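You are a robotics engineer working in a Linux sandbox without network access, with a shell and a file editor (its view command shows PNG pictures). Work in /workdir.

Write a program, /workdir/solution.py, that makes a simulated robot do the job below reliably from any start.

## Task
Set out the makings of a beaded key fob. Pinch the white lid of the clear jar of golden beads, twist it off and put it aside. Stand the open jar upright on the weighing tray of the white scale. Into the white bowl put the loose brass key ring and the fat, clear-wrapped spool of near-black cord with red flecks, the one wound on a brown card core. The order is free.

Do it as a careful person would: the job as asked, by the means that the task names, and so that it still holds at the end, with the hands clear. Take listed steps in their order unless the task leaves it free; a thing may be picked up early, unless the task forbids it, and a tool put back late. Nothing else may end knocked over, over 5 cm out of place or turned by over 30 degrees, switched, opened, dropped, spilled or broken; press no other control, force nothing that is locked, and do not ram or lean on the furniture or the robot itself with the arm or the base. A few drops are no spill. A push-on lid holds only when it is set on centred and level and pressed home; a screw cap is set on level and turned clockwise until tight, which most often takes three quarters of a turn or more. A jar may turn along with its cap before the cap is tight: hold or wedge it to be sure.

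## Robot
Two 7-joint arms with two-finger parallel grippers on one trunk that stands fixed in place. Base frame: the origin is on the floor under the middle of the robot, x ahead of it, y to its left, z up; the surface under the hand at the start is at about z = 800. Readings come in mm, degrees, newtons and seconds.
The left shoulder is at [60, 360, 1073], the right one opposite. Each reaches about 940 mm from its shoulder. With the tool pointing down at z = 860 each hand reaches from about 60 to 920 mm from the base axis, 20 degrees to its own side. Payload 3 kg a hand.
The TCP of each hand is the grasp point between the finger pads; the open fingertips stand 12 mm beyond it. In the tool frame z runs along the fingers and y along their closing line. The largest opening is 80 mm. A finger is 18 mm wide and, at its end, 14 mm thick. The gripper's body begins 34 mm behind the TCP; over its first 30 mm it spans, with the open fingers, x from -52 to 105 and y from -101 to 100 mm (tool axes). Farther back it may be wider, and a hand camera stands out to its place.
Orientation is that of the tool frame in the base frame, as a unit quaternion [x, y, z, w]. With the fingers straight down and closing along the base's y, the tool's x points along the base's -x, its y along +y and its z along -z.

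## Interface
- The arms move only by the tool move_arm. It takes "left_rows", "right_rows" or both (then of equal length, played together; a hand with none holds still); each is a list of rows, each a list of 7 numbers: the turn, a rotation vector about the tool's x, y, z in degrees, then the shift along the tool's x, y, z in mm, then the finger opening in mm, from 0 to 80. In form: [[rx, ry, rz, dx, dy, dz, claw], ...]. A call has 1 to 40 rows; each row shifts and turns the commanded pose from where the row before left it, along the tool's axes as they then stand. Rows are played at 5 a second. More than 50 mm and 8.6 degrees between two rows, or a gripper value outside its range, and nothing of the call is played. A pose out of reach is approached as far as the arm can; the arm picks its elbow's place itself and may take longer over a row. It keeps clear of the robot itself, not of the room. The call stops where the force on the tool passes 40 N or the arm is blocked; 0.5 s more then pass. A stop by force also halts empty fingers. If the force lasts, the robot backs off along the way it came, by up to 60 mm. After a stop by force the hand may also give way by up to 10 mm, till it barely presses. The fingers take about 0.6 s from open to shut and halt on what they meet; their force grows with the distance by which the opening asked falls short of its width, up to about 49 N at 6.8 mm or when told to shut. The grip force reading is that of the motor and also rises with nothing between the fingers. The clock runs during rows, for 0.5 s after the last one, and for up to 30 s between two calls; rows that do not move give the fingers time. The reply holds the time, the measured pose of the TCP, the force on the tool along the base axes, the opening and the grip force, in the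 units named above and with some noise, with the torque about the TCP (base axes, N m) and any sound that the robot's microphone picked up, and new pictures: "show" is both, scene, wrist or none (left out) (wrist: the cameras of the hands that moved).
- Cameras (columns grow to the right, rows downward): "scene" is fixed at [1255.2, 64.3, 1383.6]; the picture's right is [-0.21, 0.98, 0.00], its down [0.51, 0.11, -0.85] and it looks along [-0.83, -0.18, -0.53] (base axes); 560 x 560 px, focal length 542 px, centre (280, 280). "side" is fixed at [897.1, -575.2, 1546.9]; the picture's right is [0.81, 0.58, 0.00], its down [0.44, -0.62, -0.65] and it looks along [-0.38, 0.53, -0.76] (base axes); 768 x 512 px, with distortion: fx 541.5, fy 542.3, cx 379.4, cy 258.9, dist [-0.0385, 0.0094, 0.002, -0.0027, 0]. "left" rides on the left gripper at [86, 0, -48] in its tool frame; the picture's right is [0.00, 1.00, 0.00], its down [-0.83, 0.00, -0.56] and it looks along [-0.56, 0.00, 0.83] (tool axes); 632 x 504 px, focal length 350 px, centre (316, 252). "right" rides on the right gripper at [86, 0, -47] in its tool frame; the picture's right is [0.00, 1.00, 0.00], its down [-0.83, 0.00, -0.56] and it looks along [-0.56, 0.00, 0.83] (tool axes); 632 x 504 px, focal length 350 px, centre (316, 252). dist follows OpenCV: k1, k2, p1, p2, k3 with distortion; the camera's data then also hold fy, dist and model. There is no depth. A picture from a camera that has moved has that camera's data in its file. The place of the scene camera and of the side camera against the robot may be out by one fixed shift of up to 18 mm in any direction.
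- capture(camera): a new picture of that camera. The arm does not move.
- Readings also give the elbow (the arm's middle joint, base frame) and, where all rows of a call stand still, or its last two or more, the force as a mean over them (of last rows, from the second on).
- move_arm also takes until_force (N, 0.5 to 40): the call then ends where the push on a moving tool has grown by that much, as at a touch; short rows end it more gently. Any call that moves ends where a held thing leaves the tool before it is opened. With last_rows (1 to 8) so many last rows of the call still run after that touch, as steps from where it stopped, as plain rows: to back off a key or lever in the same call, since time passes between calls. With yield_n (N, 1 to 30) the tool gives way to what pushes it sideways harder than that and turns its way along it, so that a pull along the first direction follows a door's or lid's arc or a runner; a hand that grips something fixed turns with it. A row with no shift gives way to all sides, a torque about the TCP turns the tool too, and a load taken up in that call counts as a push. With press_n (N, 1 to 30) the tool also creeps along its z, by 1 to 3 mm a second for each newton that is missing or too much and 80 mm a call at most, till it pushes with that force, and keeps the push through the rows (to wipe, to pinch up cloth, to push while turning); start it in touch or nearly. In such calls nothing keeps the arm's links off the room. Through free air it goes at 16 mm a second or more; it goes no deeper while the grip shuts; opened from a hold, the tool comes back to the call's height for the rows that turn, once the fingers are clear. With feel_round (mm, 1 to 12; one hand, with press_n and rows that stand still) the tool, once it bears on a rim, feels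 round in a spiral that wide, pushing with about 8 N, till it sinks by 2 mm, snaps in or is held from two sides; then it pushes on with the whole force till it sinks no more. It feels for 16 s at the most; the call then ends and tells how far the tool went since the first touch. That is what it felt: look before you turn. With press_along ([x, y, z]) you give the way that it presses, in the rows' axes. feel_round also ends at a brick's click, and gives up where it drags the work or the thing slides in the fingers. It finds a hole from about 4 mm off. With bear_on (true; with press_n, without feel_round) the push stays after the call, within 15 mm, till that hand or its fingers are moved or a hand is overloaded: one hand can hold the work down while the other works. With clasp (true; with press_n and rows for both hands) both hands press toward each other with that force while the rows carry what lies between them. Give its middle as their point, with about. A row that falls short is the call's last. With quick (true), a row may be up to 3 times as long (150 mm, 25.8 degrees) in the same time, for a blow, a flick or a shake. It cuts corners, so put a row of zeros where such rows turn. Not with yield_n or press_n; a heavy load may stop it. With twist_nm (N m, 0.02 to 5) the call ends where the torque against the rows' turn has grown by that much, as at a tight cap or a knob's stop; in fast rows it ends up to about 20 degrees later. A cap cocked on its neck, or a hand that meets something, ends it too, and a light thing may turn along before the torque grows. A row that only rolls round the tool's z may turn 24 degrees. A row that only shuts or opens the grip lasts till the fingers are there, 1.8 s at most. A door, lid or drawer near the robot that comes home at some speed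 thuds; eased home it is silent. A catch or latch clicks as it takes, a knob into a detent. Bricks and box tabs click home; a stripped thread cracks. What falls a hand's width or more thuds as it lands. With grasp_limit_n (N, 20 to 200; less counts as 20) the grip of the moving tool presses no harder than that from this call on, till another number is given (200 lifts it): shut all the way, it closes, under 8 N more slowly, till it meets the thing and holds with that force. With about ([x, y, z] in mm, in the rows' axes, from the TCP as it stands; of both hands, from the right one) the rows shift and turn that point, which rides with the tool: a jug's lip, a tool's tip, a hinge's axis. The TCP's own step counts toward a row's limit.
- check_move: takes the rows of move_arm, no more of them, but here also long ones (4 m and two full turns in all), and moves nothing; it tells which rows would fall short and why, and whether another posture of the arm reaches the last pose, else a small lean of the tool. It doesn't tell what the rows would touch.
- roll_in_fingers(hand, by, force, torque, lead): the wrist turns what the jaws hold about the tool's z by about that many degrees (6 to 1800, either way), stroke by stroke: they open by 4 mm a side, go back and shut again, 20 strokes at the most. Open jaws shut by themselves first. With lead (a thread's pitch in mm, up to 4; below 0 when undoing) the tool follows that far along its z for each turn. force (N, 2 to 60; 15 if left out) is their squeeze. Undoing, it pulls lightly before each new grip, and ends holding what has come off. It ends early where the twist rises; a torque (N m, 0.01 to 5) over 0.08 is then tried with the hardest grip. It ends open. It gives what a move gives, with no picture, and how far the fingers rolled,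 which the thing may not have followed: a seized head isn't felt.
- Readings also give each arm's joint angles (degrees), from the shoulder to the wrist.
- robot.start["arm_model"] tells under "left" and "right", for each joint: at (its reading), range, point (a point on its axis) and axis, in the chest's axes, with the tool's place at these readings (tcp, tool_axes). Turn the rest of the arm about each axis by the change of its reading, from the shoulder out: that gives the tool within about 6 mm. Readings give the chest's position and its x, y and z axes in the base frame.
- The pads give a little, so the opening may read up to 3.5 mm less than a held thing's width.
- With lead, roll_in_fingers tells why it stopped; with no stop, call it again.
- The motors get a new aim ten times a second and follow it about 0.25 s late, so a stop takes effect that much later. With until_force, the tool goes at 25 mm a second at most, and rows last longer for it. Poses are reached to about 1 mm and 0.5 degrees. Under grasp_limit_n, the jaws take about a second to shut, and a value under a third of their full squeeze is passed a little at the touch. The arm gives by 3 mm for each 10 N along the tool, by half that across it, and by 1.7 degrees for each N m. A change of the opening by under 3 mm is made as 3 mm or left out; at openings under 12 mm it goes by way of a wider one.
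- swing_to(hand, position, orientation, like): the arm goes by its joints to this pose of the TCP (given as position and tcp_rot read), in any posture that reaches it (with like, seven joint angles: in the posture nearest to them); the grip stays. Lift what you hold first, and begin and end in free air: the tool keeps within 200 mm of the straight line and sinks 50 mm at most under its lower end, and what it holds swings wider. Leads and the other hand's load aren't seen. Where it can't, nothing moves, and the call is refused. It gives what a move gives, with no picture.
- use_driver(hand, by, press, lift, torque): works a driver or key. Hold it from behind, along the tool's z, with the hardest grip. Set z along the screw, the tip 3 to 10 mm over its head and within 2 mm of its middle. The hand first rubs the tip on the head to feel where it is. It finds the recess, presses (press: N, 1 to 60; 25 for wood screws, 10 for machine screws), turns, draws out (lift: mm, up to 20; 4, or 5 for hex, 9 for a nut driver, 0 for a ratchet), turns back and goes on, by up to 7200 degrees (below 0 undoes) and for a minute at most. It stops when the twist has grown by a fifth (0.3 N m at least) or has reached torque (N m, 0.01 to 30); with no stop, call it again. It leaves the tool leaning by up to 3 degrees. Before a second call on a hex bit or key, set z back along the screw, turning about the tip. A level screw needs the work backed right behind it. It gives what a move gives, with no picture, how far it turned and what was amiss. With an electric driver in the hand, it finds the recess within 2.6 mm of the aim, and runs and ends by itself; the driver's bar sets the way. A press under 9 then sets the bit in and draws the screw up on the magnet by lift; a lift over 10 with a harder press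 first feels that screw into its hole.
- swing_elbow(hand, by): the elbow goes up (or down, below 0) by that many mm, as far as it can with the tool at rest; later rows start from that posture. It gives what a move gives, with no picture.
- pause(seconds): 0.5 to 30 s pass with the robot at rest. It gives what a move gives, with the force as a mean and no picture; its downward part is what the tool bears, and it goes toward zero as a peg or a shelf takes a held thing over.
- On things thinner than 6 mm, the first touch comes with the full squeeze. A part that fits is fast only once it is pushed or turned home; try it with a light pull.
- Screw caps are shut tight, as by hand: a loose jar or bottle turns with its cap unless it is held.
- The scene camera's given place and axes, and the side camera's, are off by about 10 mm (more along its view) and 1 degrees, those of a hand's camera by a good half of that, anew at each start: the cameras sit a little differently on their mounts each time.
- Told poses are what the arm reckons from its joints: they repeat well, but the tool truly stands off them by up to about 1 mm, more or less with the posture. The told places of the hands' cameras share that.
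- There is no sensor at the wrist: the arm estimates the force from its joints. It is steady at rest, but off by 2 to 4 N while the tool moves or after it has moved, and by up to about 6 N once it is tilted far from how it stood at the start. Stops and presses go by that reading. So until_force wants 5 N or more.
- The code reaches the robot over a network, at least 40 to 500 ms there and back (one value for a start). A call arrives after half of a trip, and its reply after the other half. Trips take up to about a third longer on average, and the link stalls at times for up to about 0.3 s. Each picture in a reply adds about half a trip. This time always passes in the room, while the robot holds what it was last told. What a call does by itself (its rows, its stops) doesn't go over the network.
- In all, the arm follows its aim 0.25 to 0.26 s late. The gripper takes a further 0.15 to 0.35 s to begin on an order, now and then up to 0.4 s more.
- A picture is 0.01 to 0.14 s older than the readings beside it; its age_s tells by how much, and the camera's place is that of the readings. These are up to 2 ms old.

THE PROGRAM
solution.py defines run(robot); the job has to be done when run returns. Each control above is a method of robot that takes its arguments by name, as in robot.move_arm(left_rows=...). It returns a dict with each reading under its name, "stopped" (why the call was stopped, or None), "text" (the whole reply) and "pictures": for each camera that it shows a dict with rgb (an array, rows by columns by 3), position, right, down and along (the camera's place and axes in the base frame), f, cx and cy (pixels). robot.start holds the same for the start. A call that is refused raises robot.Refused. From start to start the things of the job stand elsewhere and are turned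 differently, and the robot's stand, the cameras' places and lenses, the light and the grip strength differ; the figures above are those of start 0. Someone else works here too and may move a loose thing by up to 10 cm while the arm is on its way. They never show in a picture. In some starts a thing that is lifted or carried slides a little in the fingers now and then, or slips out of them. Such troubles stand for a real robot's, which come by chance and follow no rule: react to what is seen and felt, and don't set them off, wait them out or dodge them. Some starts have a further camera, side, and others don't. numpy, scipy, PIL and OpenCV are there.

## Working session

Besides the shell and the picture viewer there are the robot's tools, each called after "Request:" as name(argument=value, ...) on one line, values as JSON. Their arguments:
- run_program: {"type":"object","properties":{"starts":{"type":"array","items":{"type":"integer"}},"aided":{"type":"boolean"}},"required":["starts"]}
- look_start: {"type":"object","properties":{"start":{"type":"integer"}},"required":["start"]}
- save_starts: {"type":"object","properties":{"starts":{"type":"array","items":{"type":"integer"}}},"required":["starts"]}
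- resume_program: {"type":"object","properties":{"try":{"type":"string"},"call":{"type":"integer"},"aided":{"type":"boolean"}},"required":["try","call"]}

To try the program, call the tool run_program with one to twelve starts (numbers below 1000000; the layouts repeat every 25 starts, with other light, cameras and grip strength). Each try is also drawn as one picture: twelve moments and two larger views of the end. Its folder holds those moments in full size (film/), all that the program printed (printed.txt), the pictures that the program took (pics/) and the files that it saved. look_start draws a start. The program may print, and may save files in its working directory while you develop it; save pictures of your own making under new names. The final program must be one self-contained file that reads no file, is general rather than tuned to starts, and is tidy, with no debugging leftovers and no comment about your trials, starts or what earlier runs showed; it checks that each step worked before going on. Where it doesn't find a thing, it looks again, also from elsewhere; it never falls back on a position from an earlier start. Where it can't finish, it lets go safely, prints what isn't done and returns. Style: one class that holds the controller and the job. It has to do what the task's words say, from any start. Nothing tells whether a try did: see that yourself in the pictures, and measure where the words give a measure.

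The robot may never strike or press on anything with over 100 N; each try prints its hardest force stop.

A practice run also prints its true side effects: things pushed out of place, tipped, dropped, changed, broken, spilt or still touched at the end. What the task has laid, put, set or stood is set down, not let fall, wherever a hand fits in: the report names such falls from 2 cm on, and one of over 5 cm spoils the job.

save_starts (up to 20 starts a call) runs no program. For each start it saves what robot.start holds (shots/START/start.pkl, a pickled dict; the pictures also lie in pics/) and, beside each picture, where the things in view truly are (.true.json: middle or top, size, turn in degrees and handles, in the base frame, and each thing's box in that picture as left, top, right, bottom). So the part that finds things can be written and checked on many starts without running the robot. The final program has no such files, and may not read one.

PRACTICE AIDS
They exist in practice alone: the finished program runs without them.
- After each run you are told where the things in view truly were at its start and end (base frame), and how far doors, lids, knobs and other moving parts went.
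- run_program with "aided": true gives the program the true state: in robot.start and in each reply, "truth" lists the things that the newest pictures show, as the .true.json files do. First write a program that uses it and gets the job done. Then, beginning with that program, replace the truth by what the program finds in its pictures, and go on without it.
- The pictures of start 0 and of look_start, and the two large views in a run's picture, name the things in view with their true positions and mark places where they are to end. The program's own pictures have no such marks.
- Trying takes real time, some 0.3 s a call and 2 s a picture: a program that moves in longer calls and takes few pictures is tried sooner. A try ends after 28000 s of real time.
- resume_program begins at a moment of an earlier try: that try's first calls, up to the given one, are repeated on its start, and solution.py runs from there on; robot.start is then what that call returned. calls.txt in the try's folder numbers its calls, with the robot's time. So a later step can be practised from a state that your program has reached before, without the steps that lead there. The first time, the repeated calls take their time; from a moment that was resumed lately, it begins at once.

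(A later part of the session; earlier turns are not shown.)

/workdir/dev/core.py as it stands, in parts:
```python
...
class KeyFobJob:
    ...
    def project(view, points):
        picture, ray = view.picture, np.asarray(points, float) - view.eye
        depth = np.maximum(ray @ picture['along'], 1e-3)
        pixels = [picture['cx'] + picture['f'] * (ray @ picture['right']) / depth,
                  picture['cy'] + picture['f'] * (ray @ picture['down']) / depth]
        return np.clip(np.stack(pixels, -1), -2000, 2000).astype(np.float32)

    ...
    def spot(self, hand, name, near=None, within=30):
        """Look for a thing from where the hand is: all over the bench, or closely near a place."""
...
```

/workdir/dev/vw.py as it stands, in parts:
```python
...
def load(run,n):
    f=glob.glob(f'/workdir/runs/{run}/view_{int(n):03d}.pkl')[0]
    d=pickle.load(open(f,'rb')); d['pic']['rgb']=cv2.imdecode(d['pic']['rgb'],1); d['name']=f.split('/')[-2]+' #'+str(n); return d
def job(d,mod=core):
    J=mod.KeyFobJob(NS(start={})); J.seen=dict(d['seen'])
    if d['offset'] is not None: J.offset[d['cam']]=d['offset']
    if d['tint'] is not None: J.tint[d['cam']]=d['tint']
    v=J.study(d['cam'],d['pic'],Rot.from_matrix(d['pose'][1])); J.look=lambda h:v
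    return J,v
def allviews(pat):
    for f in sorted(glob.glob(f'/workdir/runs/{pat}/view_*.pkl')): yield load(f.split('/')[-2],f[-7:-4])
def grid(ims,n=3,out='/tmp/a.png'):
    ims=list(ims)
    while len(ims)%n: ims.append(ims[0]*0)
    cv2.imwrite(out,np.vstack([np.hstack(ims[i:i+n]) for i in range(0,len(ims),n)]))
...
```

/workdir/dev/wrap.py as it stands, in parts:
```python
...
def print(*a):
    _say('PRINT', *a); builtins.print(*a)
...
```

Request:
run_program(starts=[57,58,60,61,62,68,69,70,71,72,73,74], aided=true)

```text
start 57: the program ran to its end; ended at 268 s after 120 calls; force stops 0; side effects: none; picture: runs/016_start57/film.png
truly, at the start (base frame, mm): bead jar middle [568.0, -327.0, 846.0], turned 9.0 degrees; wrapped red and teal spool middle [711.0, -281.0, 818.0], turned -90.0 degrees; bead bowl top [690.0, 61.0, 807.0], turned 174.0 degrees; brass key ring middle [671.0, -40.0, 802.0], turned 153.0 degrees; bench scale pan top [678.0, 240.0, 818.0], turned -90.0 degrees; bead jar lid middle [568.0, -327.0, 889.0], turned 9.0 degrees; bench scale tare button middle [574.0, 185.0, 819.0], slid to -0.0 (shut 0.0, open 2.0); bead bowl middle [690.0, 61.0, 823.0], turned 174.0 degrees; bench scale middle [660.0, 240.0, 809.0], turned -90.0 degrees; wrapped lilac spool middle [827.0, 141.0, 814.0], turned 174.0 degrees; iceland blue cord spool middle [903.0, -2.0, 922.0], turned -90.0 degrees; sea blue cord spool middle [932.0, -3.0, 956.0], turned -90.0 degrees; wrapped coral spool middle [838.0, 186.0, 814.0], turned 72.0 degrees; prussian blue cord spool middle [903.0, -32.0, 922.0], turned -90.0 degrees
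truly, at the end (base frame, mm): bead jar middle [675.0, 238.0, 864.0], turned -74.0 degrees; wrapped red and teal spool middle [675.0, 75.0, 835.0], turned -89.0 degrees; bead bowl top [692.0, 61.0, 807.0], turned 173.0 degrees; brass key ring middle [691.0, 62.0, 809.0], turned 72.0 degrees; bench scale pan top [678.0, 240.0, 818.0], turned -90.0 degrees; order card middle [620.0, 670.0, 800.0], turned -94.0 degrees; bead jar lid middle [717.0, -383.0, 807.0], turned 119.0 degrees; bench scale tare button middle [574.0, 185.0, 819.0], slid to -0.0 (shut 0.0, open 2.0); bench scale middle [660.0, 240.0, 809.0], turned -90.0 degrees
truly, parts that move: bench scale tare button slides from 0 (shut) to 2 (open) mm: -0 at the start, -0 to -0 on the way, -0 at the end; mailing box lid turns from 0 (shut) to 115 (open) degrees: -0 at the start, -0 to -0 on the way, -0 at the end
Trouble: the open jar slipped out of the fingers.
Done: the lid twisted off and put aside
Done: the open jar on the scale
Done: the key ring in the bowl
Done: the spool in the bowl

start 58: the program ran to its end; ended at 264 s after 125 calls; force stops 0; side effects: none; picture: runs/016_start58/film.png
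truly, at the start (base frame, mm): bead jar middle [697.0, -98.0, 846.0], turned 143.0 degrees; wrapped red and teal spool middle [711.0, -281.0, 818.0], turned -90.0 degrees; bead bowl top [575.0, 48.0, 807.0], turned -82.0 degrees; brass key ring middle [574.0, -74.0, 802.0], turned -93.0 degrees; bench scale pan top [678.0, 240.0, 818.0], turned -90.0 degrees; bead jar lid middle [697.0, -98.0, 889.0], turned 143.0 degrees; bench scale tare button middle [574.0, 185.0, 819.0], slid to -0.0 (shut 0.0, open 2.0); bench scale middle [660.0, 240.0, 809.0], turned -90.0 degrees; bead bowl middle [575.0, 48.0, 823.0], turned -82.0 degrees; jade blue cord spool middle [903.0, -91.0, 922.0], turned -90.0 degrees; navy twin pack middle [862.0, -211.0, 814.0], turned -93.0 degrees; wrapped coral spool middle [838.0, 186.0, 814.0], turned 72.0 degrees; wrapped lilac spool middle [827.0, 141.0, 814.0], turned 174.0 degrees; whale-fall blue cord spool middle [903.0, -61.0, 922.0], turned -90.0 degrees; kraft sample tray middle [920.0, -70.0, 944.0], turned -90.0 degrees; slate twin pack middle [870.0, -164.0, 814.0], turned -110.0 degrees
truly, at the end (base frame, mm): bead jar middle [675.0, 239.0, 864.0], turned 70.0 degrees; wrapped red and teal spool middle [557.0, 60.0, 834.0], turned -88.0 degrees; bead bowl top [575.0, 48.0, 807.0], turned -82.0 degrees; brass key ring middle [573.0, 49.0, 809.0], turned 178.0 degrees; bench scale pan top [678.0, 240.0, 818.0], turned -90.0 degrees; bead jar lid middle [601.0, -320.0, 807.0], turned -107.0 degrees; order card middle [620.0, 670.0, 800.0], turned -94.0 degrees; bench scale tare button middle [574.0, 185.0, 819.0], slid to -0.0 (shut 0.0, open 2.0); bench scale middle [660.0, 240.0, 809.0], turned -90.0 degrees
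truly, parts that move: bench scale tare button slides from 0 (shut) to 2 (open) mm: -0 at the start, -0 to -0 on the way, -0 at the end; mailing box lid turns from 0 (shut) to 115 (open) degrees: -0 at the start, -0 to -0 on the way, -0 at the end
Trouble: the open jar slipped out of the fingers.
Done: the lid twisted off and put aside
Done: the open jar on the scale
Done: the key ring in the bowl
Done: the spool in the bowl

start 60: the program ran to its end; ended at 580 s after 281 calls; force stops 0; side effects: none; picture: runs/016_start60/film.png
truly, at the start (base frame, mm): bead jar middle [613.0, -125.0, 846.0], turned -131.0 degrees; wrapped red and teal spool middle [761.0, -231.0, 818.0], turned -90.0 degrees; bead bowl top [627.0, 121.0, 807.0], turned -90.0 degrees; brass key ring middle [745.0, 11.0, 802.0], turned 39.0 degrees; bench scale pan top [728.0, 290.0, 818.0], turned -90.0 degrees; bench scale tare button middle [624.0, 235.0, 819.0], slid to -0.0 (shut 0.0, open 2.0); bench scale middle [710.0, 290.0, 809.0], turned -90.0 degrees; bead jar lid middle [613.0, -125.0, 889.0], turned -131.0 degrees; bead bowl middle [627.0, 121.0, 823.0], turned -90.0 degrees; wrapped lilac spool middle [877.0, 192.0, 814.0], turned 174.0 degrees; wrapped coral spool middle [888.0, 236.0, 814.0], turned 72.0 degrees; wrapped ivory spool middle [904.0, 344.0, 814.0], turned 46.0 degrees; empty bobbin middle [885.0, 445.0, 822.0], turned 110.0 degrees; blossom twin pack middle [935.0, 289.0, 814.0], turned -52.0 degrees; empty bobbin middle [875.0, 490.0, 822.0], turned 70.0 degrees; blue cord cone middle [955.0, 400.0, 862.0], turned -90.0 degrees
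truly, at the end (base frame, mm): bead jar middle [735.0, 294.0, 864.0], turned 159.0 degrees; wrapped red and teal spool middle [607.0, 134.0, 837.0], turned -95.0 degrees; bead bowl top [625.0, 121.0, 807.0], turned -90.0 degrees; brass key ring middle [748.0, 13.0, 802.0], turned 40.0 degrees; bench scale pan top [728.0, 290.0, 818.0], turned -90.0 degrees; bench scale tare button middle [624.0, 235.0, 819.0], slid to -0.0 (shut 0.0, open 2.0); sponge middle [670.0, -700.0, 816.0]
truly, parts that move: bench scale tare button slides from 0 (shut) to 2 (open) mm: -0 at the start, -0 to -0 on the way, -0 at the end; mailing box lid turns from 0 (shut) to 115 (open) degrees: -0 at the start, -0 to -0 on the way, -0 at the end
Trouble: the bowl is no longer in its place.
Trouble: the bowl is no longer in its place.
Trouble: the bowl is no longer in its place.
Trouble: the bowl is no longer in its place.
Trouble: the bowl is no longer in its place.
Trouble: the ring is not to be seen.
Done: the lid twisted off and put aside
Done: the open jar on the scale
Not done: the key ring in the bowl
Done: the spool in the bowl

start 61: the program ran to its end; ended at 260 s after 124 calls; force stops 0; side effects: brass key ring was let fall 4 cm into its place; picture: runs/016_start61/film.png
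truly, at the start (base frame, mm): bead jar middle [720.0, -199.0, 846.0], turned -91.0 degrees; wrapped red and teal spool middle [761.0, -281.0, 818.0], turned -90.0 degrees; bead bowl top [702.0, 72.0, 807.0], turned -180.0 degrees; brass key ring middle [741.0, -30.0, 802.0], turned 53.0 degrees; bench scale pan top [728.0, 240.0, 818.0], turned -90.0 degrees; bench scale tare button middle [624.0, 185.0, 819.0], slid to -0.0 (shut 0.0, open 2.0); bench scale middle [710.0, 240.0, 809.0], turned -90.0 degrees; bead bowl middle [702.0, 72.0, 823.0], turned -180.0 degrees; bead jar lid middle [720.0, -199.0, 889.0], turned -91.0 degrees; wrapped lilac spool middle [877.0, 141.0, 814.0], turned 174.0 degrees; wrapped coral spool middle [888.0, 186.0, 814.0], turned 72.0 degrees; wrapped ivory spool middle [904.0, 293.0, 814.0], turned 46.0 degrees; iceland blue cord spool middle [953.0, -2.0, 922.0], turned -90.0 degrees; blossom twin pack middle [935.0, 239.0, 814.0], turned -52.0 degrees; clear pack of orange cord middle [937.0, 114.0, 815.0], turned -90.0 degrees; sea blue cord spool middle [982.0, -3.0, 956.0], turned -90.0 degrees
truly, at the end (base frame, mm): bead jar middle [739.0, 226.0, 864.0], turned -173.0 degrees; wrapped red and teal spool middle [692.0, 83.0, 841.0], turned -107.0 degrees; bead bowl top [702.0, 72.0, 807.0], turned 180.0 degrees; brass key ring middle [702.0, 72.0, 809.0], turned 44.0 degrees; bench scale pan top [728.0, 240.0, 818.0], turned -90.0 degrees; bead jar lid middle [659.0, -286.0, 807.0], turned 19.0 degrees
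truly, parts that move: bench scale tare button slides from 0 (shut) to 2 (open) mm: -0 at the start, -0 to -0 on the way, -0 at the end; mailing box lid turns from 0 (shut) to 115 (open) degrees: -0 at the start, -0 to -0 on the way, -0 at the end
Trouble: the ring slipped out of the fingers.
Trouble: the ring slipped out of the fingers.
Done: the lid twisted off and put aside
Done: the open jar on the scale
Done: the key ring in the bowl
Done: the spool in the bowl

start 62: the program ran to its end; ended at 338 s after 186 calls; force stops 0; side effects: none; picture: runs/016_start62/film.png
truly, at the start (base frame, mm): bead jar middle [570.0, -204.0, 846.0], turned 118.0 degrees; wrapped red and teal spool middle [711.0, -331.0, 818.0], turned -90.0 degrees; bead bowl top [702.0, 3.0, 807.0], turned -158.0 degrees; brass key ring middle [608.0, -126.0, 802.0], turned 144.0 degrees; bench scale pan top [678.0, 190.0, 818.0], turned -90.0 degrees; bead jar lid middle [570.0, -204.0, 889.0], turned 118.0 degrees; bench scale tare button middle [574.0, 135.0, 819.0], slid to -0.0 (shut 0.0, open 2.0); bench scale middle [660.0, 190.0, 809.0], turned -90.0 degrees; bead bowl middle [702.0, 3.0, 823.0], turned -158.0 degrees; wrapped lilac spool middle [827.0, 91.0, 814.0], turned 174.0 degrees; wrapped coral spool middle [838.0, 136.0, 814.0], turned 72.0 degrees; iceland blue cord spool middle [903.0, -52.0, 922.0], turned -90.0 degrees; sea blue cord spool middle [932.0, -53.0, 956.0], turned -90.0 degrees; wrapped ivory spool middle [854.0, 243.0, 814.0], turned 46.0 degrees; prussian blue cord spool middle [903.0, -82.0, 922.0], turned -90.0 degrees; blossom twin pack middle [885.0, 189.0, 814.0], turned -52.0 degrees
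truly, at the end (base frame, mm): bead jar middle [673.0, 190.0, 864.0], turned 15.0 degrees; wrapped red and teal spool middle [711.0, -331.0, 818.0], turned -90.0 degrees; bead bowl top [702.0, 3.0, 807.0], turned -158.0 degrees; brass key ring middle [608.0, -126.0, 802.0], turned 144.0 degrees; bench scale pan top [678.0, 190.0, 818.0], turned -90.0 degrees; bead jar lid middle [619.0, -401.0, 807.0], turned -125.0 degrees; order card middle [620.0, 620.0, 800.0], turned -94.0 degrees
truly, parts that move: bench scale tare button slides from 0 (shut) to 2 (open) mm: -0 at the start, -0 to -0 on the way, -0 at the end
Trouble: the lid slipped out of the fingers.
Trouble: the right hand does not reach [700.  -2. 906.].
Trouble: the right hand does not reach [700.  -2. 906.].
Trouble: the right hand does not reach [700.  -2. 906.].
Trouble: the right hand does not reach [700.  -2. 906.].
Trouble: the right hand does not reach [700.  -2. 906.].
Trouble: the right hand does not reach [700.  -2. 906.].
Trouble: the right hand does not reach [700.  -2. 906.].
Trouble: the right hand does not reach [700.  -2. 906.].
Trouble: the right hand does not reach [700.  -2. 906.].
Trouble: the right hand does not reach [700.  -2. 906.].
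Trouble: the right hand does not reach [700.  -2. 906.].
Trouble: the right hand does not reach [700.  -2. 906.].
Trouble: the right hand does not reach [700.  -2. 906.].
Trouble: the right hand does not reach [700.  -2. 906.].
Done: the lid twisted off and put aside
Done: the open jar on the scale
Not done: the key ring in the bowl
Not done: the spool in the bowl

start 68: the program ran to its end; ended at 229 s after 124 calls; force stops 0; side effects: none; picture: runs/016_start68/film.png
truly, at the start (base frame, mm): bead jar middle [713.0, -242.0, 846.0], turned 100.0 degrees; wrapped red and teal spool middle [761.0, -331.0, 818.0], turned -90.0 degrees; bead bowl top [652.0, -5.0, 807.0], turned 138.0 degrees; brass key ring middle [611.0, -117.0, 802.0], turned 169.0 degrees; bench scale pan top [728.0, 190.0, 818.0], turned -90.0 degrees; bead jar lid middle [713.0, -242.0, 889.0], turned 100.0 degrees; bench scale tare button middle [624.0, 135.0, 819.0], slid to -0.0 (shut 0.0, open 2.0); bead bowl middle [652.0, -5.0, 823.0], turned 138.0 degrees; bench scale middle [710.0, 190.0, 809.0], turned -90.0 degrees
truly, at the end (base frame, mm): bead jar middle [733.0, 188.0, 864.0], turned 8.0 degrees; wrapped red and teal spool middle [636.0, 11.0, 836.0], turned -91.0 degrees; bead bowl top [653.0, -5.0, 807.0], turned 138.0 degrees; brass key ring middle [653.0, -5.0, 809.0], turned 43.0 degrees; bench scale pan top [728.0, 190.0, 818.0], turned -90.0 degrees; bead jar lid middle [649.0, -346.0, 807.0], turned -150.0 degrees; order card middle [670.0, 620.0, 800.0], turned -94.0 degrees
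truly, parts that move: bench scale tare button slides from 0 (shut) to 2 (open) mm: -0 at the start, -0 to -0 on the way, -0 at the end; mailing box lid turns from 0 (shut) to 115 (open) degrees: -0 at the start, -0 to -0 on the way, -0 at the end
Trouble: the ring slipped out of the fingers.
Done: the lid twisted off and put aside
Done: the open jar on the scale
Done: the key ring in the bowl
Done: the spool in the bowl

start 69: the program ran to its end; ended at 234 s after 111 calls; force stops 0; side effects: none; picture: runs/016_start69/film.png
truly, at the start (base frame, mm): bead jar middle [581.0, -131.0, 846.0], turned 126.0 degrees; wrapped red and teal spool middle [711.0, -281.0, 818.0], turned -90.0 degrees; bead bowl top [648.0, 64.0, 807.0], turned -127.0 degrees; brass key ring middle [562.0, -40.0, 802.0], turned 170.0 degrees; bench scale pan top [678.0, 240.0, 818.0], turned -90.0 degrees; bead jar lid middle [581.0, -131.0, 889.0], turned 126.0 degrees; bench scale middle [660.0, 240.0, 809.0], turned -90.0 degrees; bench scale tare button middle [574.0, 185.0, 819.0], slid to -0.0 (shut 0.0, open 2.0); bead bowl middle [648.0, 64.0, 823.0], turned -127.0 degrees; wrapped lilac spool middle [827.0, 142.0, 814.0], turned 174.0 degrees; wrapped coral spool middle [838.0, 186.0, 814.0], turned 72.0 degrees; iceland blue cord spool middle [903.0, -2.0, 922.0], turned -90.0 degrees; sea blue cord spool middle [932.0, -3.0, 956.0], turned -90.0 degrees; wrapped ivory spool middle [854.0, 294.0, 814.0], turned 46.0 degrees; prussian blue cord spool middle [903.0, -32.0, 922.0], turned -90.0 degrees; wave blue cord spool middle [932.0, -32.0, 956.0], turned -90.0 degrees
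truly, at the end (base frame, mm): bead jar middle [675.0, 248.0, 864.0], turned 45.0 degrees; wrapped red and teal spool middle [631.0, 78.0, 836.0], turned -89.0 degrees; bead bowl top [649.0, 64.0, 807.0], turned -128.0 degrees; brass key ring middle [649.0, 64.0, 809.0], turned 118.0 degrees; bench scale pan top [678.0, 240.0, 818.0], turned -90.0 degrees; order card middle [620.0, 670.0, 800.0], turned -94.0 degrees; bench scale tare button middle [574.0, 185.0, 819.0], slid to -0.0 (shut 0.0, open 2.0); bead jar lid middle [609.0, -234.0, 807.0], turned -125.0 degrees; bench scale middle [660.0, 240.0, 809.0], turned -90.0 degrees
truly, parts that move: bench scale tare button slides from 0 (shut) to 2 (open) mm: -0 at the start, -0 to -0 on the way, -0 at the end; mailing box lid turns from 0 (shut) to 115 (open) degrees: -0 at the start, -0 to -0 on the way, -0 at the end
Done: the lid twisted off and put aside
Done: the open jar on the scale
Done: the key ring in the bowl
Done: the spool in the bowl

start 70: the program ran to its end; ended at 218 s after 117 calls; force stops 0; side effects: none; picture: runs/016_start70/film.png
truly, at the start (base frame, mm): bead jar middle [727.0, -8.0, 846.0], turned -93.0 degrees; wrapped red and teal spool middle [661.0, -281.0, 818.0], turned -90.0 degrees; bead bowl top [594.0, 47.0, 807.0], turned -52.0 degrees; brass key ring middle [527.0, -60.0, 802.0], turned 47.0 degrees; bench scale pan top [628.0, 240.0, 818.0], turned -90.0 degrees; bench scale middle [610.0, 240.0, 809.0], turned -90.0 degrees; bench scale tare button middle [524.0, 185.0, 819.0], slid to -0.0 (shut 0.0, open 2.0); empty bobbin middle [785.0, 395.0, 822.0], turned 110.0 degrees; wrapped ivory spool middle [804.0, 294.0, 814.0],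 turned 46.0 degrees; wrapped coral spool middle [788.0, 186.0, 814.0], turned 72.0 degrees; bead bowl middle [594.0, 47.0, 823.0], turned -52.0 degrees; blue cord cone middle [855.0, 350.0, 862.0], turned -90.0 degrees; empty bobbin middle [775.0, 440.0, 822.0], turned 70.0 degrees; wrapped lilac spool middle [777.0, 142.0, 814.0], turned 174.0 degrees; blossom twin pack middle [835.0, 239.0, 814.0], turned -52.0 degrees; bead jar lid middle [727.0, -8.0, 889.0], turned -93.0 degrees
truly, at the end (base frame, mm): bead jar middle [631.0, 247.0, 864.0], turned -168.0 degrees; wrapped red and teal spool middle [574.0, 58.0, 837.0], turned -81.0 degrees; bead bowl top [594.0, 47.0, 807.0], turned -52.0 degrees; brass key ring middle [592.0, 47.0, 809.0], turned 48.0 degrees; bench scale pan top [628.0, 240.0, 818.0], turned -90.0 degrees; order card middle [570.0, 670.0, 800.0], turned -94.0 degrees; bench scale middle [610.0, 240.0, 809.0], turned -90.0 degrees; bench scale tare button middle [524.0, 185.0, 819.0], slid to -0.0 (shut 0.0, open 2.0); bead jar lid middle [565.0, -227.0, 807.0], turned 18.0 degrees; sponge middle [570.0, -750.0, 816.0]
truly, parts that move: bench scale tare button slides from 0 (shut) to 2 (open) mm: -0 at the start, -0 to -0 on the way, -0 at the end; mailing box lid turns from 0 (shut) to 115 (open) degrees: -0 at the start, -0 to -0 on the way, -0 at the end
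Done: the lid twisted off and put aside
Done: the open jar on the scale
Done: the key ring in the bowl
Done: the spool in the bowl

start 71: the program ran to its end; ended at 210 s after 108 calls; force stops 0; side effects: none; picture: runs/016_start71/film.png
truly, at the start (base frame, mm): bead jar middle [617.0, -213.0, 846.0], turned 174.0 degrees; wrapped red and teal spool middle [711.0, -281.0, 818.0], turned -90.0 degrees; bead bowl top [626.0, 73.0, 807.0], turned 72.0 degrees; brass key ring middle [610.0, -48.0, 802.0], turned -158.0 degrees; bench scale pan top [678.0, 240.0, 818.0], turned -90.0 degrees; bead jar lid middle [617.0, -213.0, 889.0], turned 174.0 degrees; bench scale tare button middle [574.0, 185.0, 819.0], slid to -0.0 (shut 0.0, open 2.0); bench scale middle [660.0, 240.0, 809.0], turned -90.0 degrees; bead bowl middle [626.0, 73.0, 823.0], turned 72.0 degrees; wrapped lilac spool middle [827.0, 141.0, 814.0], turned 174.0 degrees; wrapped coral spool middle [838.0, 186.0, 814.0], turned 72.0 degrees; wrapped ivory spool middle [854.0, 293.0, 814.0], turned 46.0 degrees; iceland blue cord spool middle [903.0, -2.0, 922.0], turned -90.0 degrees; blossom twin pack middle [885.0, 239.0, 814.0], turned -52.0 degrees; sea blue cord spool middle [932.0, -3.0, 956.0], turned -90.0 degrees; empty bobbin middle [835.0, 395.0, 822.0], turned 110.0 degrees
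truly, at the end (base frame, mm): bead jar middle [679.0, 243.0, 864.0], turned 91.0 degrees; wrapped red and teal spool middle [617.0, 82.0, 840.0], turned -101.0 degrees; bead bowl top [626.0, 73.0, 807.0], turned 73.0 degrees; brass key ring middle [623.0, 74.0, 809.0], turned 119.0 degrees; bench scale pan top [678.0, 240.0, 818.0], turned -90.0 degrees; bead jar lid middle [600.0, -342.0, 807.0], turned -76.0 degrees; order card middle [620.0, 670.0, 800.0], turned -94.0 degrees; bench scale tare button middle [574.0, 185.0, 819.0], slid to -0.0 (shut 0.0, open 2.0); bench scale middle [660.0, 240.0, 809.0], turned -90.0 degrees
truly, parts that move: bench scale tare button slides from 0 (shut) to 2 (open) mm: -0 at the start, -0 to -0 on the way, -0 at the end; mailing box lid turns from 0 (shut) to 115 (open) degrees: -0 at the start, -0 to -0 on the way, -0 at the end
Done: the lid twisted off and put aside
Done: the open jar on the scale
Done: the key ring in the bowl
Done: the spool in the bowl

start 72: the program ran to its end; ended at 239 s after 125 calls; force stops 0; side effects: none; picture: runs/016_start72/film.png
truly, at the start (base frame, mm): bead jar middle [673.0, -44.0, 846.0], turned -4.0 degrees; wrapped red and teal spool middle [661.0, -281.0, 818.0], turned -90.0 degrees; bead bowl top [648.0, 71.0, 807.0], turned 71.0 degrees; brass key ring middle [610.0, -74.0, 802.0], turned -81.0 degrees; bench scale pan top [628.0, 240.0, 818.0], turned -90.0 degrees; bench scale middle [610.0, 240.0, 809.0], turned -90.0 degrees; bench scale tare button middle [524.0, 185.0, 819.0], slid to -0.0 (shut 0.0, open 2.0); bead jar lid middle [673.0, -44.0, 889.0], turned -5.0 degrees; bead bowl middle [648.0, 71.0, 823.0], turned 71.0 degrees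; empty bobbin middle [785.0, 395.0, 822.0], turned 110.0 degrees; wrapped ivory spool middle [804.0, 294.0, 814.0], turned 46.0 degrees; blue cord cone middle [855.0, 350.0, 862.0], turned -90.0 degrees; wrapped coral spool middle [788.0, 186.0, 814.0], turned 72.0 degrees; empty bobbin middle [775.0, 440.0, 822.0], turned 70.0 degrees; wrapped lilac spool middle [777.0, 142.0, 814.0], turned 174.0 degrees; blossom twin pack middle [835.0, 239.0, 814.0], turned -52.0 degrees
truly, at the end (base frame, mm): bead jar middle [627.0, 247.0, 864.0], turned -103.0 degrees; wrapped red and teal spool middle [634.0, 86.0, 834.0], turned -87.0 degrees; bead bowl top [651.0, 72.0, 807.0], turned 71.0 degrees; brass key ring middle [650.0, 73.0, 809.0], turned -157.0 degrees; bench scale pan top [628.0, 240.0, 818.0], turned -90.0 degrees; bead jar lid middle [641.0, -392.0, 807.0], turned 102.0 degrees; bench scale middle [610.0, 240.0, 809.0], turned -90.0 degrees; bench scale tare button middle [524.0, 185.0, 819.0], slid to -0.0 (shut 0.0, open 2.0); sponge middle [570.0, -750.0, 816.0]
truly, parts that move: bench scale tare button slides from 0 (shut) to 2 (open) mm: -0 at the start, -0 to -0 on the way, -0 at the end; mailing box lid turns from 0 (shut) to 115 (open) degrees: -0 at the start, -0 to -0 on the way, -0 at the end
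Trouble: the lid slipped out of the fingers.
Done: the lid twisted off and put aside
Done: the open jar on the scale
Done: the key ring in the bowl
Done: the spool in the bowl

start 73: the program ran to its end; ended at 483 s after 227 calls; force stops 0; side effects: bead bowl was pushed out of place; picture: runs/016_start73/film.png
truly, at the start (base frame, mm): bead jar middle [578.0, -354.0, 846.0], turned 7.0 degrees; wrapped red and teal spool middle [711.0, -281.0, 818.0], turned -90.0 degrees; bead bowl top [693.0, 77.0, 807.0], turned 0.0 degrees; brass key ring middle [666.0, -30.0, 802.0], turned -164.0 degrees; bench scale pan top [678.0, 240.0, 818.0], turned -90.0 degrees; bead jar lid middle [578.0, -354.0, 889.0], turned 7.0 degrees; bench scale tare button middle [574.0, 185.0, 819.0], slid to -0.0 (shut 0.0, open 2.0); bead bowl middle [693.0, 77.0, 823.0], turned 0.0 degrees; bench scale middle [660.0, 240.0, 809.0], turned -90.0 degrees; wrapped lilac spool middle [827.0, 141.0, 814.0], turned 174.0 degrees; iceland blue cord spool middle [903.0, -2.0, 922.0], turned -90.0 degrees; wrapped coral spool middle [838.0, 186.0, 814.0], turned 72.0 degrees; sea blue cord spool middle [932.0, -3.0, 956.0], turned -90.0 degrees; prussian blue cord spool middle [903.0, -32.0, 922.0], turned -90.0 degrees; wave blue cord spool middle [932.0, -32.0, 956.0], turned -90.0 degrees; whale-fall blue cord spool middle [903.0, -61.0, 922.0], turned -90.0 degrees
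truly, at the end (base frame, mm): bead jar middle [674.0, 243.0, 864.0], turned -77.0 degrees; wrapped red and teal spool middle [670.0, -223.0, 818.0], turned 30.0 degrees; bead bowl top [646.0, 57.0, 807.0], turned -3.0 degrees; brass key ring middle [643.0, 56.0, 809.0], turned 116.0 degrees; bench scale pan top [678.0, 240.0, 818.0], turned -90.0 degrees; order card middle [620.0, 670.0, 800.0], turned -94.0 degrees; bench scale tare button middle [574.0, 185.0, 819.0], slid to -0.0 (shut 0.0, open 2.0); bead jar lid middle [730.0, -382.0, 807.0], turned 117.0 degrees; bench scale middle [660.0, 240.0, 809.0], turned -90.0 degrees
truly, parts that move: bench scale tare button slides from 0 (shut) to 2 (open) mm: -0 at the start, -0 to -0 on the way, -0 at the end; mailing box lid turns from 0 (shut) to 115 (open) degrees: -0 at the start, -0 to -0 on the way, -0 at the end
Trouble: the fingers closed to 0 mm, which is not the spool.
Trouble: the load does not go down into the bowl.
Trouble: the load does not go down into the bowl.
Trouble: the load does not go down into the bowl.
Trouble: the load does not go down into the bowl.
Trouble: the load does not go down into the bowl.
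Done: the lid twisted off and put aside
Done: the open jar on the scale
Done: the key ring in the bowl
Not done: the spool in the bowl

start 74: the program ran to its end; ended at 202 s after 107 calls; force stops 0; side effects: none; picture: runs/016_start74/film.png
truly, at the start (base frame, mm): bead jar middle [604.0, -269.0, 846.0], turned 140.0 degrees; wrapped red and teal spool middle [711.0, -281.0, 818.0], turned -90.0 degrees; bead bowl top [672.0, 48.0, 807.0], turned 167.0 degrees; brass key ring middle [663.0, -31.0, 802.0], turned 98.0 degrees; bench scale pan top [678.0, 240.0, 818.0], turned -90.0 degrees; bead jar lid middle [604.0, -269.0, 889.0], turned 140.0 degrees; bench scale middle [660.0, 240.0, 809.0], turned -90.0 degrees; bench scale tare button middle [574.0, 185.0, 819.0], slid to -0.0 (shut 0.0, open 2.0); bead bowl middle [672.0, 48.0, 823.0], turned 167.0 degrees; wrapped coral spool middle [838.0, 186.0, 814.0], turned 72.0 degrees; wrapped ivory spool middle [854.0, 293.0, 814.0], turned 46.0 degrees; wrapped lilac spool middle [827.0, 141.0, 814.0], turned 174.0 degrees; empty bobbin middle [835.0, 395.0, 822.0], turned 110.0 degrees; blue cord cone middle [905.0, 350.0, 862.0], turned -90.0 degrees; blossom twin pack middle [885.0, 239.0, 814.0], turned -52.0 degrees; empty bobbin middle [825.0, 440.0, 822.0], turned 70.0 degrees
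truly, at the end (base frame, mm): bead jar middle [673.0, 239.0, 864.0], turned 58.0 degrees; wrapped red and teal spool middle [661.0, 58.0, 841.0], turned -99.0 degrees; bead bowl top [672.0, 48.0, 807.0], turned 167.0 degrees; brass key ring middle [672.0, 48.0, 809.0], turned 14.0 degrees; bench scale pan top [678.0, 240.0, 818.0], turned -90.0 degrees; bead jar lid middle [616.0, -391.0, 807.0], turned -110.0 degrees; order card middle [620.0, 670.0, 800.0], turned -94.0 degrees; bench scale tare button middle [574.0, 185.0, 819.0], slid to -0.0 (shut 0.0, open 2.0); bench scale middle [660.0, 240.0, 809.0], turned -90.0 degrees
truly, parts that move: bench scale tare button slides from 0 (shut) to 2 (open) mm: -0 at the start, -0 to -0 on the way, -0 at the end; mailing box lid turns from 0 (shut) to 115 (open) degrees: -0 at the start, -0 to -0 on the way, -0 at the end
Done: the lid twisted off and put aside
Done: the open jar on the scale
Done: the key ring in the bowl
Done: the spool in the bowl
```

```bash
cd /workdir/runs; echo == 62; grep -n -B4 -A24 "lid slipped" 016_start62/log.txt | cut -c1-170; grep -n -m1 -B9 "does not reach" 016_start62/log.txt | cut -c1-170; echo == 73; grep -n -B7 -A38 "closed to 0" 016_start73/log.txt | cut -c1-170; echo; grep -h -B2 "slipped" 016_*/log.txt | grep "^#" | cut -c1-150
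```

```text
== 62
49-#38 look r
50-      spot ['right', 'open jar'] -> {'xy': [601.85, -63.76], 'z': 877.0, 'yaw': -20.0} 
51-      free_place [] -> [ 606. -329.] 
52-#39 82.8 r put_lid_aside.travel.move 24 [605.0, -316.8, 937.9] [0, 0, 7] F [-1.5, 2.8, 0.4] o 38.1 0.0 stopped in row 23 (right hand): the held thing left the tool; th
53:PRINT Trouble: the lid slipped out of the fingers.
54-#40 83.9 l clear_hands.release.fingers 2 [438.9, 458.9, 1131.1] [0, 0, 0] F [-0.4, -1.4, 1.8] o 79.6 0.1 
55-#41 85.3 r clear_hands.release.fingers 2 [605.1, -316.4, 938.0] [0, 0, 7] F [-1.5, 2.5, 0.4] o 20.1 0.0 
56-#42 86.1 r clear_hands.rise.move 1 [604.9, -316.3, 960.1] [0, 0, 7] F [-0.6, 2.4, -0.9] o 20.1 0.0 
57-#43 88.2 r park.travel.move 7 [439.7, -479.9, 1129.4] [0, 0, 0] F [0.2, 1.9, -0.1] o 79.9 0.0 
58-#44 90.7 r map_bench.travel.move 6 [519.9, -231.3, 1129.4] [0, 0, 0] F [0.1, 1.6, -0.2] o 79.9 0.0 
59-#45 look r
60-#46 92.8 r search.travel.move 5 [520.0, -19.1, 1129.8] [0, 0, 0] F [0.1, -0.1, -0.3] o 79.9 0.1 
61-#47 look r
62-      spot ['right', 'closed jar'] -> None 
63-      spot ['right', 'open jar'] -> {'xy': [600.26, -63.76], 'z': 877.0, 'yaw': -20.0} 
64-      spot ['right', 'spool'] -> {'xy': [723.08, -340.87], 'z': 868.0, 'yaw': 10.0, 'upright': False, 'merit': 1.95} 
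65-      spot ['right', 'bowl'] -> {'xy': [700.19, -1.77], 'z': 846.0, 'yaw': -135.0} 
66-#48 97.2 r sight.travel.move 11 [605.3, -316.2, 875.4] [0, 0, 0] F [0.9, 0.0, 0.4] o 79.9 0.0 
67-#49 look r
68-      spot ['right', 'lid'] -> {'xy': [608.06, -292.95], 'z': 815.0, 'yaw': 0.0} 
69-#50 98.3 r sight.travel.move 1 [608.3, -293.1, 874.4] [0, 0, 0] F [0.6, 0.2, 0.0] o 79.9 0.0 
70-#51 look r
71-      spot ['right', 'lid'] -> {'xy': [608.02, -290.82], 'z': 815.0, 'yaw': 0.0} 
72-#52 102.0 r achieve.put_lid_aside.lower 14 [608.6, -290.8, 813.6] [0, 0, 0] F [0.1, -0.2, 0.3] o 79.9 0.0 
73-#53 103.9 r put_lid_aside.grip.fingers 2 [608.7, -290.8, 813.6] [0, 0, 0] F [0.1, -0.3, 0.3] o 49.3 47.2 
74-#54 105.5 r put_lid_aside.rise.move 5 [608.2, -290.3, 916.5] [0, 0, 0] F [-0.2, 1.0, 0.1] o 49.3 46.5 
75-      free_place [] -> [ 618. -401.] 
76-#55 107.2 r put_lid_aside.travel.move 5 [618.4, -400.6, 916.6] [0, 0, 0] F [-1.2, 4.2, -0.7] o 49.3 46.7 
77-#56 108.2 r achieve.put_lid_aside.move 2 [617.2, -401.3, 870.0] [0, 0, 0] F [-1.0, 1.3, 0.8] o 49.3 46.2 
106-#77 146.5 l stand.rise.move 2 [671.8, 190.5, 944.5] [0, 0, 0] F [0.5, -1.4, 0.2] o 79.9 0.1 
107-#78 148.3 l search.travel.move 6 [520.7, 229.5, 1129.5] [0, 0, 0] F [-0.3, -0.3, 0.2] o 79.9 0.0 
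108-#79 look l
109-      spot ['left', 'scale'] -> {'xy': [676.46, 189.49], 'z': 818.0, 'yaw': 0.0} 
110-      spot ['left', 'open jar'] -> {'xy': [667.31, 190.51], 'z': 895.0, 'yaw': -20.0} 
111-#80 151.2 l park.travel.move 6 [440.3, 459.0, 1131.5] [0, 0, 0] F [0.3, 0.2, -0.1] o 79.9 0.0 
112-#81 156.3 r sight.travel.move 18 [680.7, -38.8, 944.8] [0, 0, -125] F [-0.2, 3.5, 0.8] o 79.9 0.0 
113-#82 157.9 r sight.travel.move 2 [679.9, -36.3, 943.8] [0, 0, -125] F [1.0, 1.9, 0.5] o 79.9 0.1 
114-#83 158.7 r sight.travel.move 2 [679.9, -36.3, 944.1] [0, 0, -125] F [0.8, 2.0, 0.7] o 79.9 0.1 
115:PRINT Trouble: the right hand does not reach [700.  -2. 906.].
== 73
118-      spot ['right', 'spool'] -> {'xy': [721.0, -288.0], 'z': 868.0, 'yaw': 0.0, 'upright': False, 'merit': 1.97} 
119-#85 172.8 r sight.travel.move 5 [721.2, -289.0, 928.2] [0, 0, 0] F [0.2, 0.1, 0.7] o 80.0 0.0 
120-#86 look r
121-      spot ['right', 'spool'] -> {'xy': [723.02, -288.44], 'z': 868.0, 'yaw': 5.0, 'upright': False, 'merit': 1.94} 
122-#87 174.4 r put_spool_in_bowl.lower.move 1 [723.5, -288.0, 928.6] [0, 0, 5] F [-0.5, -0.3, 1.0] o 80.0 0.0 
123-#88 179.9 r achieve.put_spool_in_bowl.lower 24 [723.5, -288.1, 819.6] [0, 0, 5] F [0.3, -0.6, 0.7] o 80.0 0.1 
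124-#89 181.7 r put_spool_in_bowl.grip.fingers 2 [723.7, -288.2, 819.7] [0, 0, 5] F [-0.9, -0.1, 0.5] o 0.0 37.6 
125:PRINT Trouble: the fingers closed to 0 mm, which is not the spool.
126-#90 182.8 l clear_hands.release.fingers 2 [439.9, 459.8, 1130.7] [0, 0, 0] F [-2.0, 0.8, -0.5] o 79.8 0.0 
127-#91 184.3 r clear_hands.release.fingers 2 [723.7, -288.2, 819.7] [0, 0, 5] F [-0.9, -0.1, 0.5] o 20.0 0.0 
128-#92 186.6 r clear_hands.rise.move 4 [723.5, -288.3, 959.8] [0, 0, 5] F [1.1, -0.8, 0.1] o 20.0 0.0 
129-#93 189.3 r park.travel.move 9 [440.2, -480.1, 1129.0] [0, 0, 0] F [-0.2, -0.6, 1.3] o 80.0 0.0 
130-#94 194.0 r sight.travel.move 16 [693.9, 75.4, 906.3] [0, 0, 0] F [-0.2, -0.4, -0.2] o 80.0 0.0 
131-#95 look r
132-      spot ['right', 'bowl'] -> {'xy': [692.2, 76.65], 'z': 846.0, 'yaw': 0.0} 
133-      bowl_contents [] -> (True, False) 
134-#96 198.0 r search.travel.move 10 [650.9, -228.7, 1130.6] [0, 0, 0] F [0.5, -0.5, 1.0] o 80.0 0.1 
135-#97 look r
136-      spot ['right', 'spool'] -> {'xy': [671.5, -225.67], 'z': 868.0, 'yaw': -60.0, 'upright': False, 'merit': 2.1} 
137-#98 201.7 r sight.travel.move 8 [671.1, -225.7, 927.9] [0, 0, -60] F [1.2, -0.5, 1.4] o 80.0 0.0 
138-#99 look r
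139-      spot ['right', 'spool'] -> {'xy': [675.0, -228.34], 'z': 868.0, 'yaw': -60.0, 'upright': False, 'merit': 2.03} 
140-#100 203.3 r put_spool_in_bowl.lower.move 1 [674.8, -229.1, 928.1] [0, 0, -60] F [0.5, -0.5, 1.3] o 80.0 0.0 
141-#101 208.8 r achieve.put_spool_in_bowl.lower 24 [674.6, -227.7, 819.4] [0, 0, -60] F [0.8, -0.5, 0.8] o 80.0 0.1 
142-#102 211.2 r put_spool_in_bowl.grip.fingers 2 [674.7, -227.7, 819.1] [0, 0, -60] F [0.5, -0.3, 0.3] o 35.7 48.9 
143-#103 212.6 r bring_to_bowl.rise.move 3 [674.6, -228.0, 877.8] [0, 0, -60] F [0.0, -0.3, -0.2] o 35.7 49.0 
144-#104 215.6 r bring_to_bowl.travel.move 10 [685.5, -42.7, 876.8] [0, 0, 0] F [0.3, 0.2, 0.1] o 35.7 48.8 
145-#105 218.6 r achieve.put_spool_in_bowl.lower 11 [685.4, -43.0, 834.1] [0, 0, 0] F [-0.3, -0.8, 0.2] o 35.7 48.8 
146-#106 219.7 r lay_in_bowl.rise.move 2 [685.1, -43.1, 876.8] [0, 0, 0] F [0.8, -0.2, -0.3] o 35.7 48.9 
147-#107 222.0 r put_spool_in_bowl.lay_in_bowl.move 8 [692.7, 77.3, 876.8] [0, 0, 0] F [0.2, -1.5, 0.1] o 35.7 48.9 
148-#108 look r
149-      spot ['right', 'bowl'] -> {'xy': [691.16, 76.7], 'z': 846.0, 'yaw': 0.0} 
150-#109 224.8 r put_spool_in_bowl.lay_in_bowl.lower 24 [692.4, 76.6, 852.3] [0, 0, 0] F [0.3, -0.1, 2.4] o 35.7 49.0 stopped in row 8 (right hand): the force on the tool
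151-#110 226.1 r put_spool_in_bowl.lay_in_bowl.lower 19 [692.4, 76.7, 851.9] [0, 0, 0] F [0.5, 0.1, 0.7] o 35.7 48.9 stopped in row 3 (right hand): the force on the tool 
152-#111 227.5 r lay_in_bowl.rise.move 3 [691.7, 76.2, 902.2] [0, 0, 0] F [-0.5, -1.0, 0.1] o 35.7 49.2 
153-PRINT Trouble: the load does not go down into the bowl.
154-#112 228.6 l clear_hands.release.fingers 2 [440.1, 459.8, 1130.8] [0, 0, 0] F [0.5, -0.2, -0.3] o 79.8 0.0 
155-#113 232.0 r achieve.clear_hands.move 13 [674.4, -227.4, 901.6] [0, 0, -60] F [-1.1, -0.7, 0.7] o 35.7 48.9 
156-#114 238.0 r achieve.clear_hands.lower 31 [676.2, -228.7, 819.2] [0, 0, -60] F [0.4, -1.0, 1.3] o 35.7 49.3 stopped in row 26 (right hand): the force on the tool chan
157-#115 239.5 r clear_hands.release.fingers 2 [676.2, -228.8, 819.2] [0, 0, -60] F [-0.2, -1.2, 0.3] o 55.7 0.0 
158-#116 241.1 r clear_hands.rise.move 4 [675.8, -228.4, 959.3] [0, 0, -60] F [0.2, -0.3, 0.6] o 55.7 0.1 
159-#117 244.4 r park.travel.move 9 [441.4, -478.7, 1129.5] [0, 0, 0] F [-0.1, -0.7, 1.5] o 79.8 0.1 
160-#118 249.1 r sight.travel.move 16 [689.4, 75.5, 904.6] [0, 0, 0] F [0.4, -0.2, -0.8] o 79.8 0.1 
161-#119 look r
162-      spot ['right', 'bowl'] -> {'xy': [683.21, 72.63], 'z': 846.0, 'yaw': 0.0} 
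163-      bowl_contents [] -> (True, False) 

#53 127.7 l carry_jar.grip.fingers 2 [609.9, -110.5, 865.4] [0, 0, -20] F [-0.9, 0.6, 0.9] o 58.8 47.7 
#54 129.3 l carry_jar.rise.move 3 [610.4, -110.3, 924.3] [0, 0, -20] F [-0.6, 1.6, -1.0] o 48.6 0.1 stopped in row 3 (left hand): the held thing left 
#54 124.6 l carry_jar.grip.fingers 2 [593.9, -145.0, 866.9] [0, 0, -20] F [0.9, -0.5, 0.6] o 58.9 46.4 
#55 126.3 l carry_jar.rise.move 3 [593.7, -144.6, 923.9] [0, 0, -20] F [1.3, 0.9, -0.8] o 38.1 0.1 stopped in row 3 (left hand): the held thing left t
#71 153.4 r put_ring_in_bowl.grip.fingers 2 [741.6, -29.2, 813.0] [0, 0, 112] F [-0.5, -0.1, -0.4] o 23.9 43.2 
#72 154.7 r bring_to_bowl.rise.move 3 [741.5, -29.2, 870.0] [0, 0, 112] F [0.9, -1.1, -0.4] o 0.0 34.4 stopped in row 3 (right hand): the held thing l
#87 186.2 r bring_to_bowl.rise.move 3 [718.3, -21.1, 870.6] [0, 0, 100] F [0.7, 0.1, 0.5] o 23.9 44.4 
#88 190.6 r put_ring_in_bowl.lay_in_bowl.move 17 [701.4, 72.8, 864.1] [0, 0, 0] F [0.5, -0.5, 1.2] o 14.0 0.0 stopped in row 17 (right hand): the held
#39 82.8 r put_lid_aside.travel.move 24 [605.0, -316.8, 937.9] [0, 0, 7] F [-1.5, 2.8, 0.4] o 38.1 0.0 stopped in row 23 (right hand): the held thing 
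#72 141.8 r put_ring_in_bowl.grip.fingers 2 [610.9, -117.4, 812.2] [0, 0, 70] F [-1.2, -0.6, 1.6] o 24.0 48.8 
#73 143.0 r bring_to_bowl.rise.move 3 [610.6, -117.6, 870.1] [0, 0, 70] F [-0.9, 0.4, -0.5] o 0.0 33.0 stopped in row 3 (right hand): the held thing l
#36 83.2 r put_lid_aside.travel.move 24 [557.8, -314.2, 936.6] [0, 0, 0] F [-0.7, 1.5, 0.8] o 39.6 0.0 stopped in row 24 (right hand): the held thing 
```

```bash
cd /workdir/dev; python3 - <<'E'
from vw import *
d=load('016_start73',99); print(d['truth'] if not isinstance(d['truth'],list) else [t for t in d['truth'] if 'teal' in str(t)])
print([t.get('name') for t in d['truth']])
E
cat > c5.py <<'E'
from vw import *
ims=[]
for d in allviews('01[3-6]*'):
    sp=d['seen'].get('spool')
    if d['cam']!='right' or d['load'] or sp is None or abs(d['pose'][0][2]-928)>4 or np.linalg.norm(d['pose'][0][:2]-sp.xy)>5: continue
    J,v=job(d); t=J.spot('right','spool',sp.xy)
    if not t or t.upright: continue
    ax=np.array([np.cos(np.radians(t.yaw)),np.sin(np.radians(t.yaw))]); n=np.array([-ax[1],ax[0]])
    a,b=np.mgrid[-75:75:0.5,-45:45:0.5]
    P=t.xy+a[...,None]*ax+b[...,None]*n
    uv=J.project(v,np.dstack([P,np.full(a.shape,818.)]))
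    im=cv2.remap(d['pic']['rgb'][...,::-1].copy(),uv[...,0].copy(),uv[...,1].copy(),1)
    cv2.circle(im,(90,150),3,(0,255,0),-1)
    for q in d.get('truth') or []:
        if 'teal' in q['name']:
            e=np.array(q['centre'][:2])-t.xy; cv2.circle(im,(int(90+2*e@n),int(150+2*e@ax)),3,(0,0,255),-1)
    cv2.putText(im,d['name'].replace('_start','/'),(2,12),0,0.45,(0,255,255),1); ims.append(im)
print(len(ims)); grid(ims[:44],11)
E
python3 c5.py
```

```text
[{'name': 'wrapped red and teal spool', 'centre': [660.0, -224.0, 818.0], 'size': [56.0, 37.0, 90.0], 'yaw': 30.0, 'tilt': 90, 'foot_top_z': [798.0, 838.0]}]
['bead jar', 'wrapped red and teal spool', 'bead bowl', 'brass key ring', 'bench scale pan', 'bead jar lid', 'navy twin pack', 'slate twin pack', 'jade blue cord spool', 'wrapped purple cone', 'kraft sample tray', 'wrapped slate spool', 'purple twin pack', 'wrapped dusky rose spool', 'bead bowl', 'wave blue cord spool']
43
```

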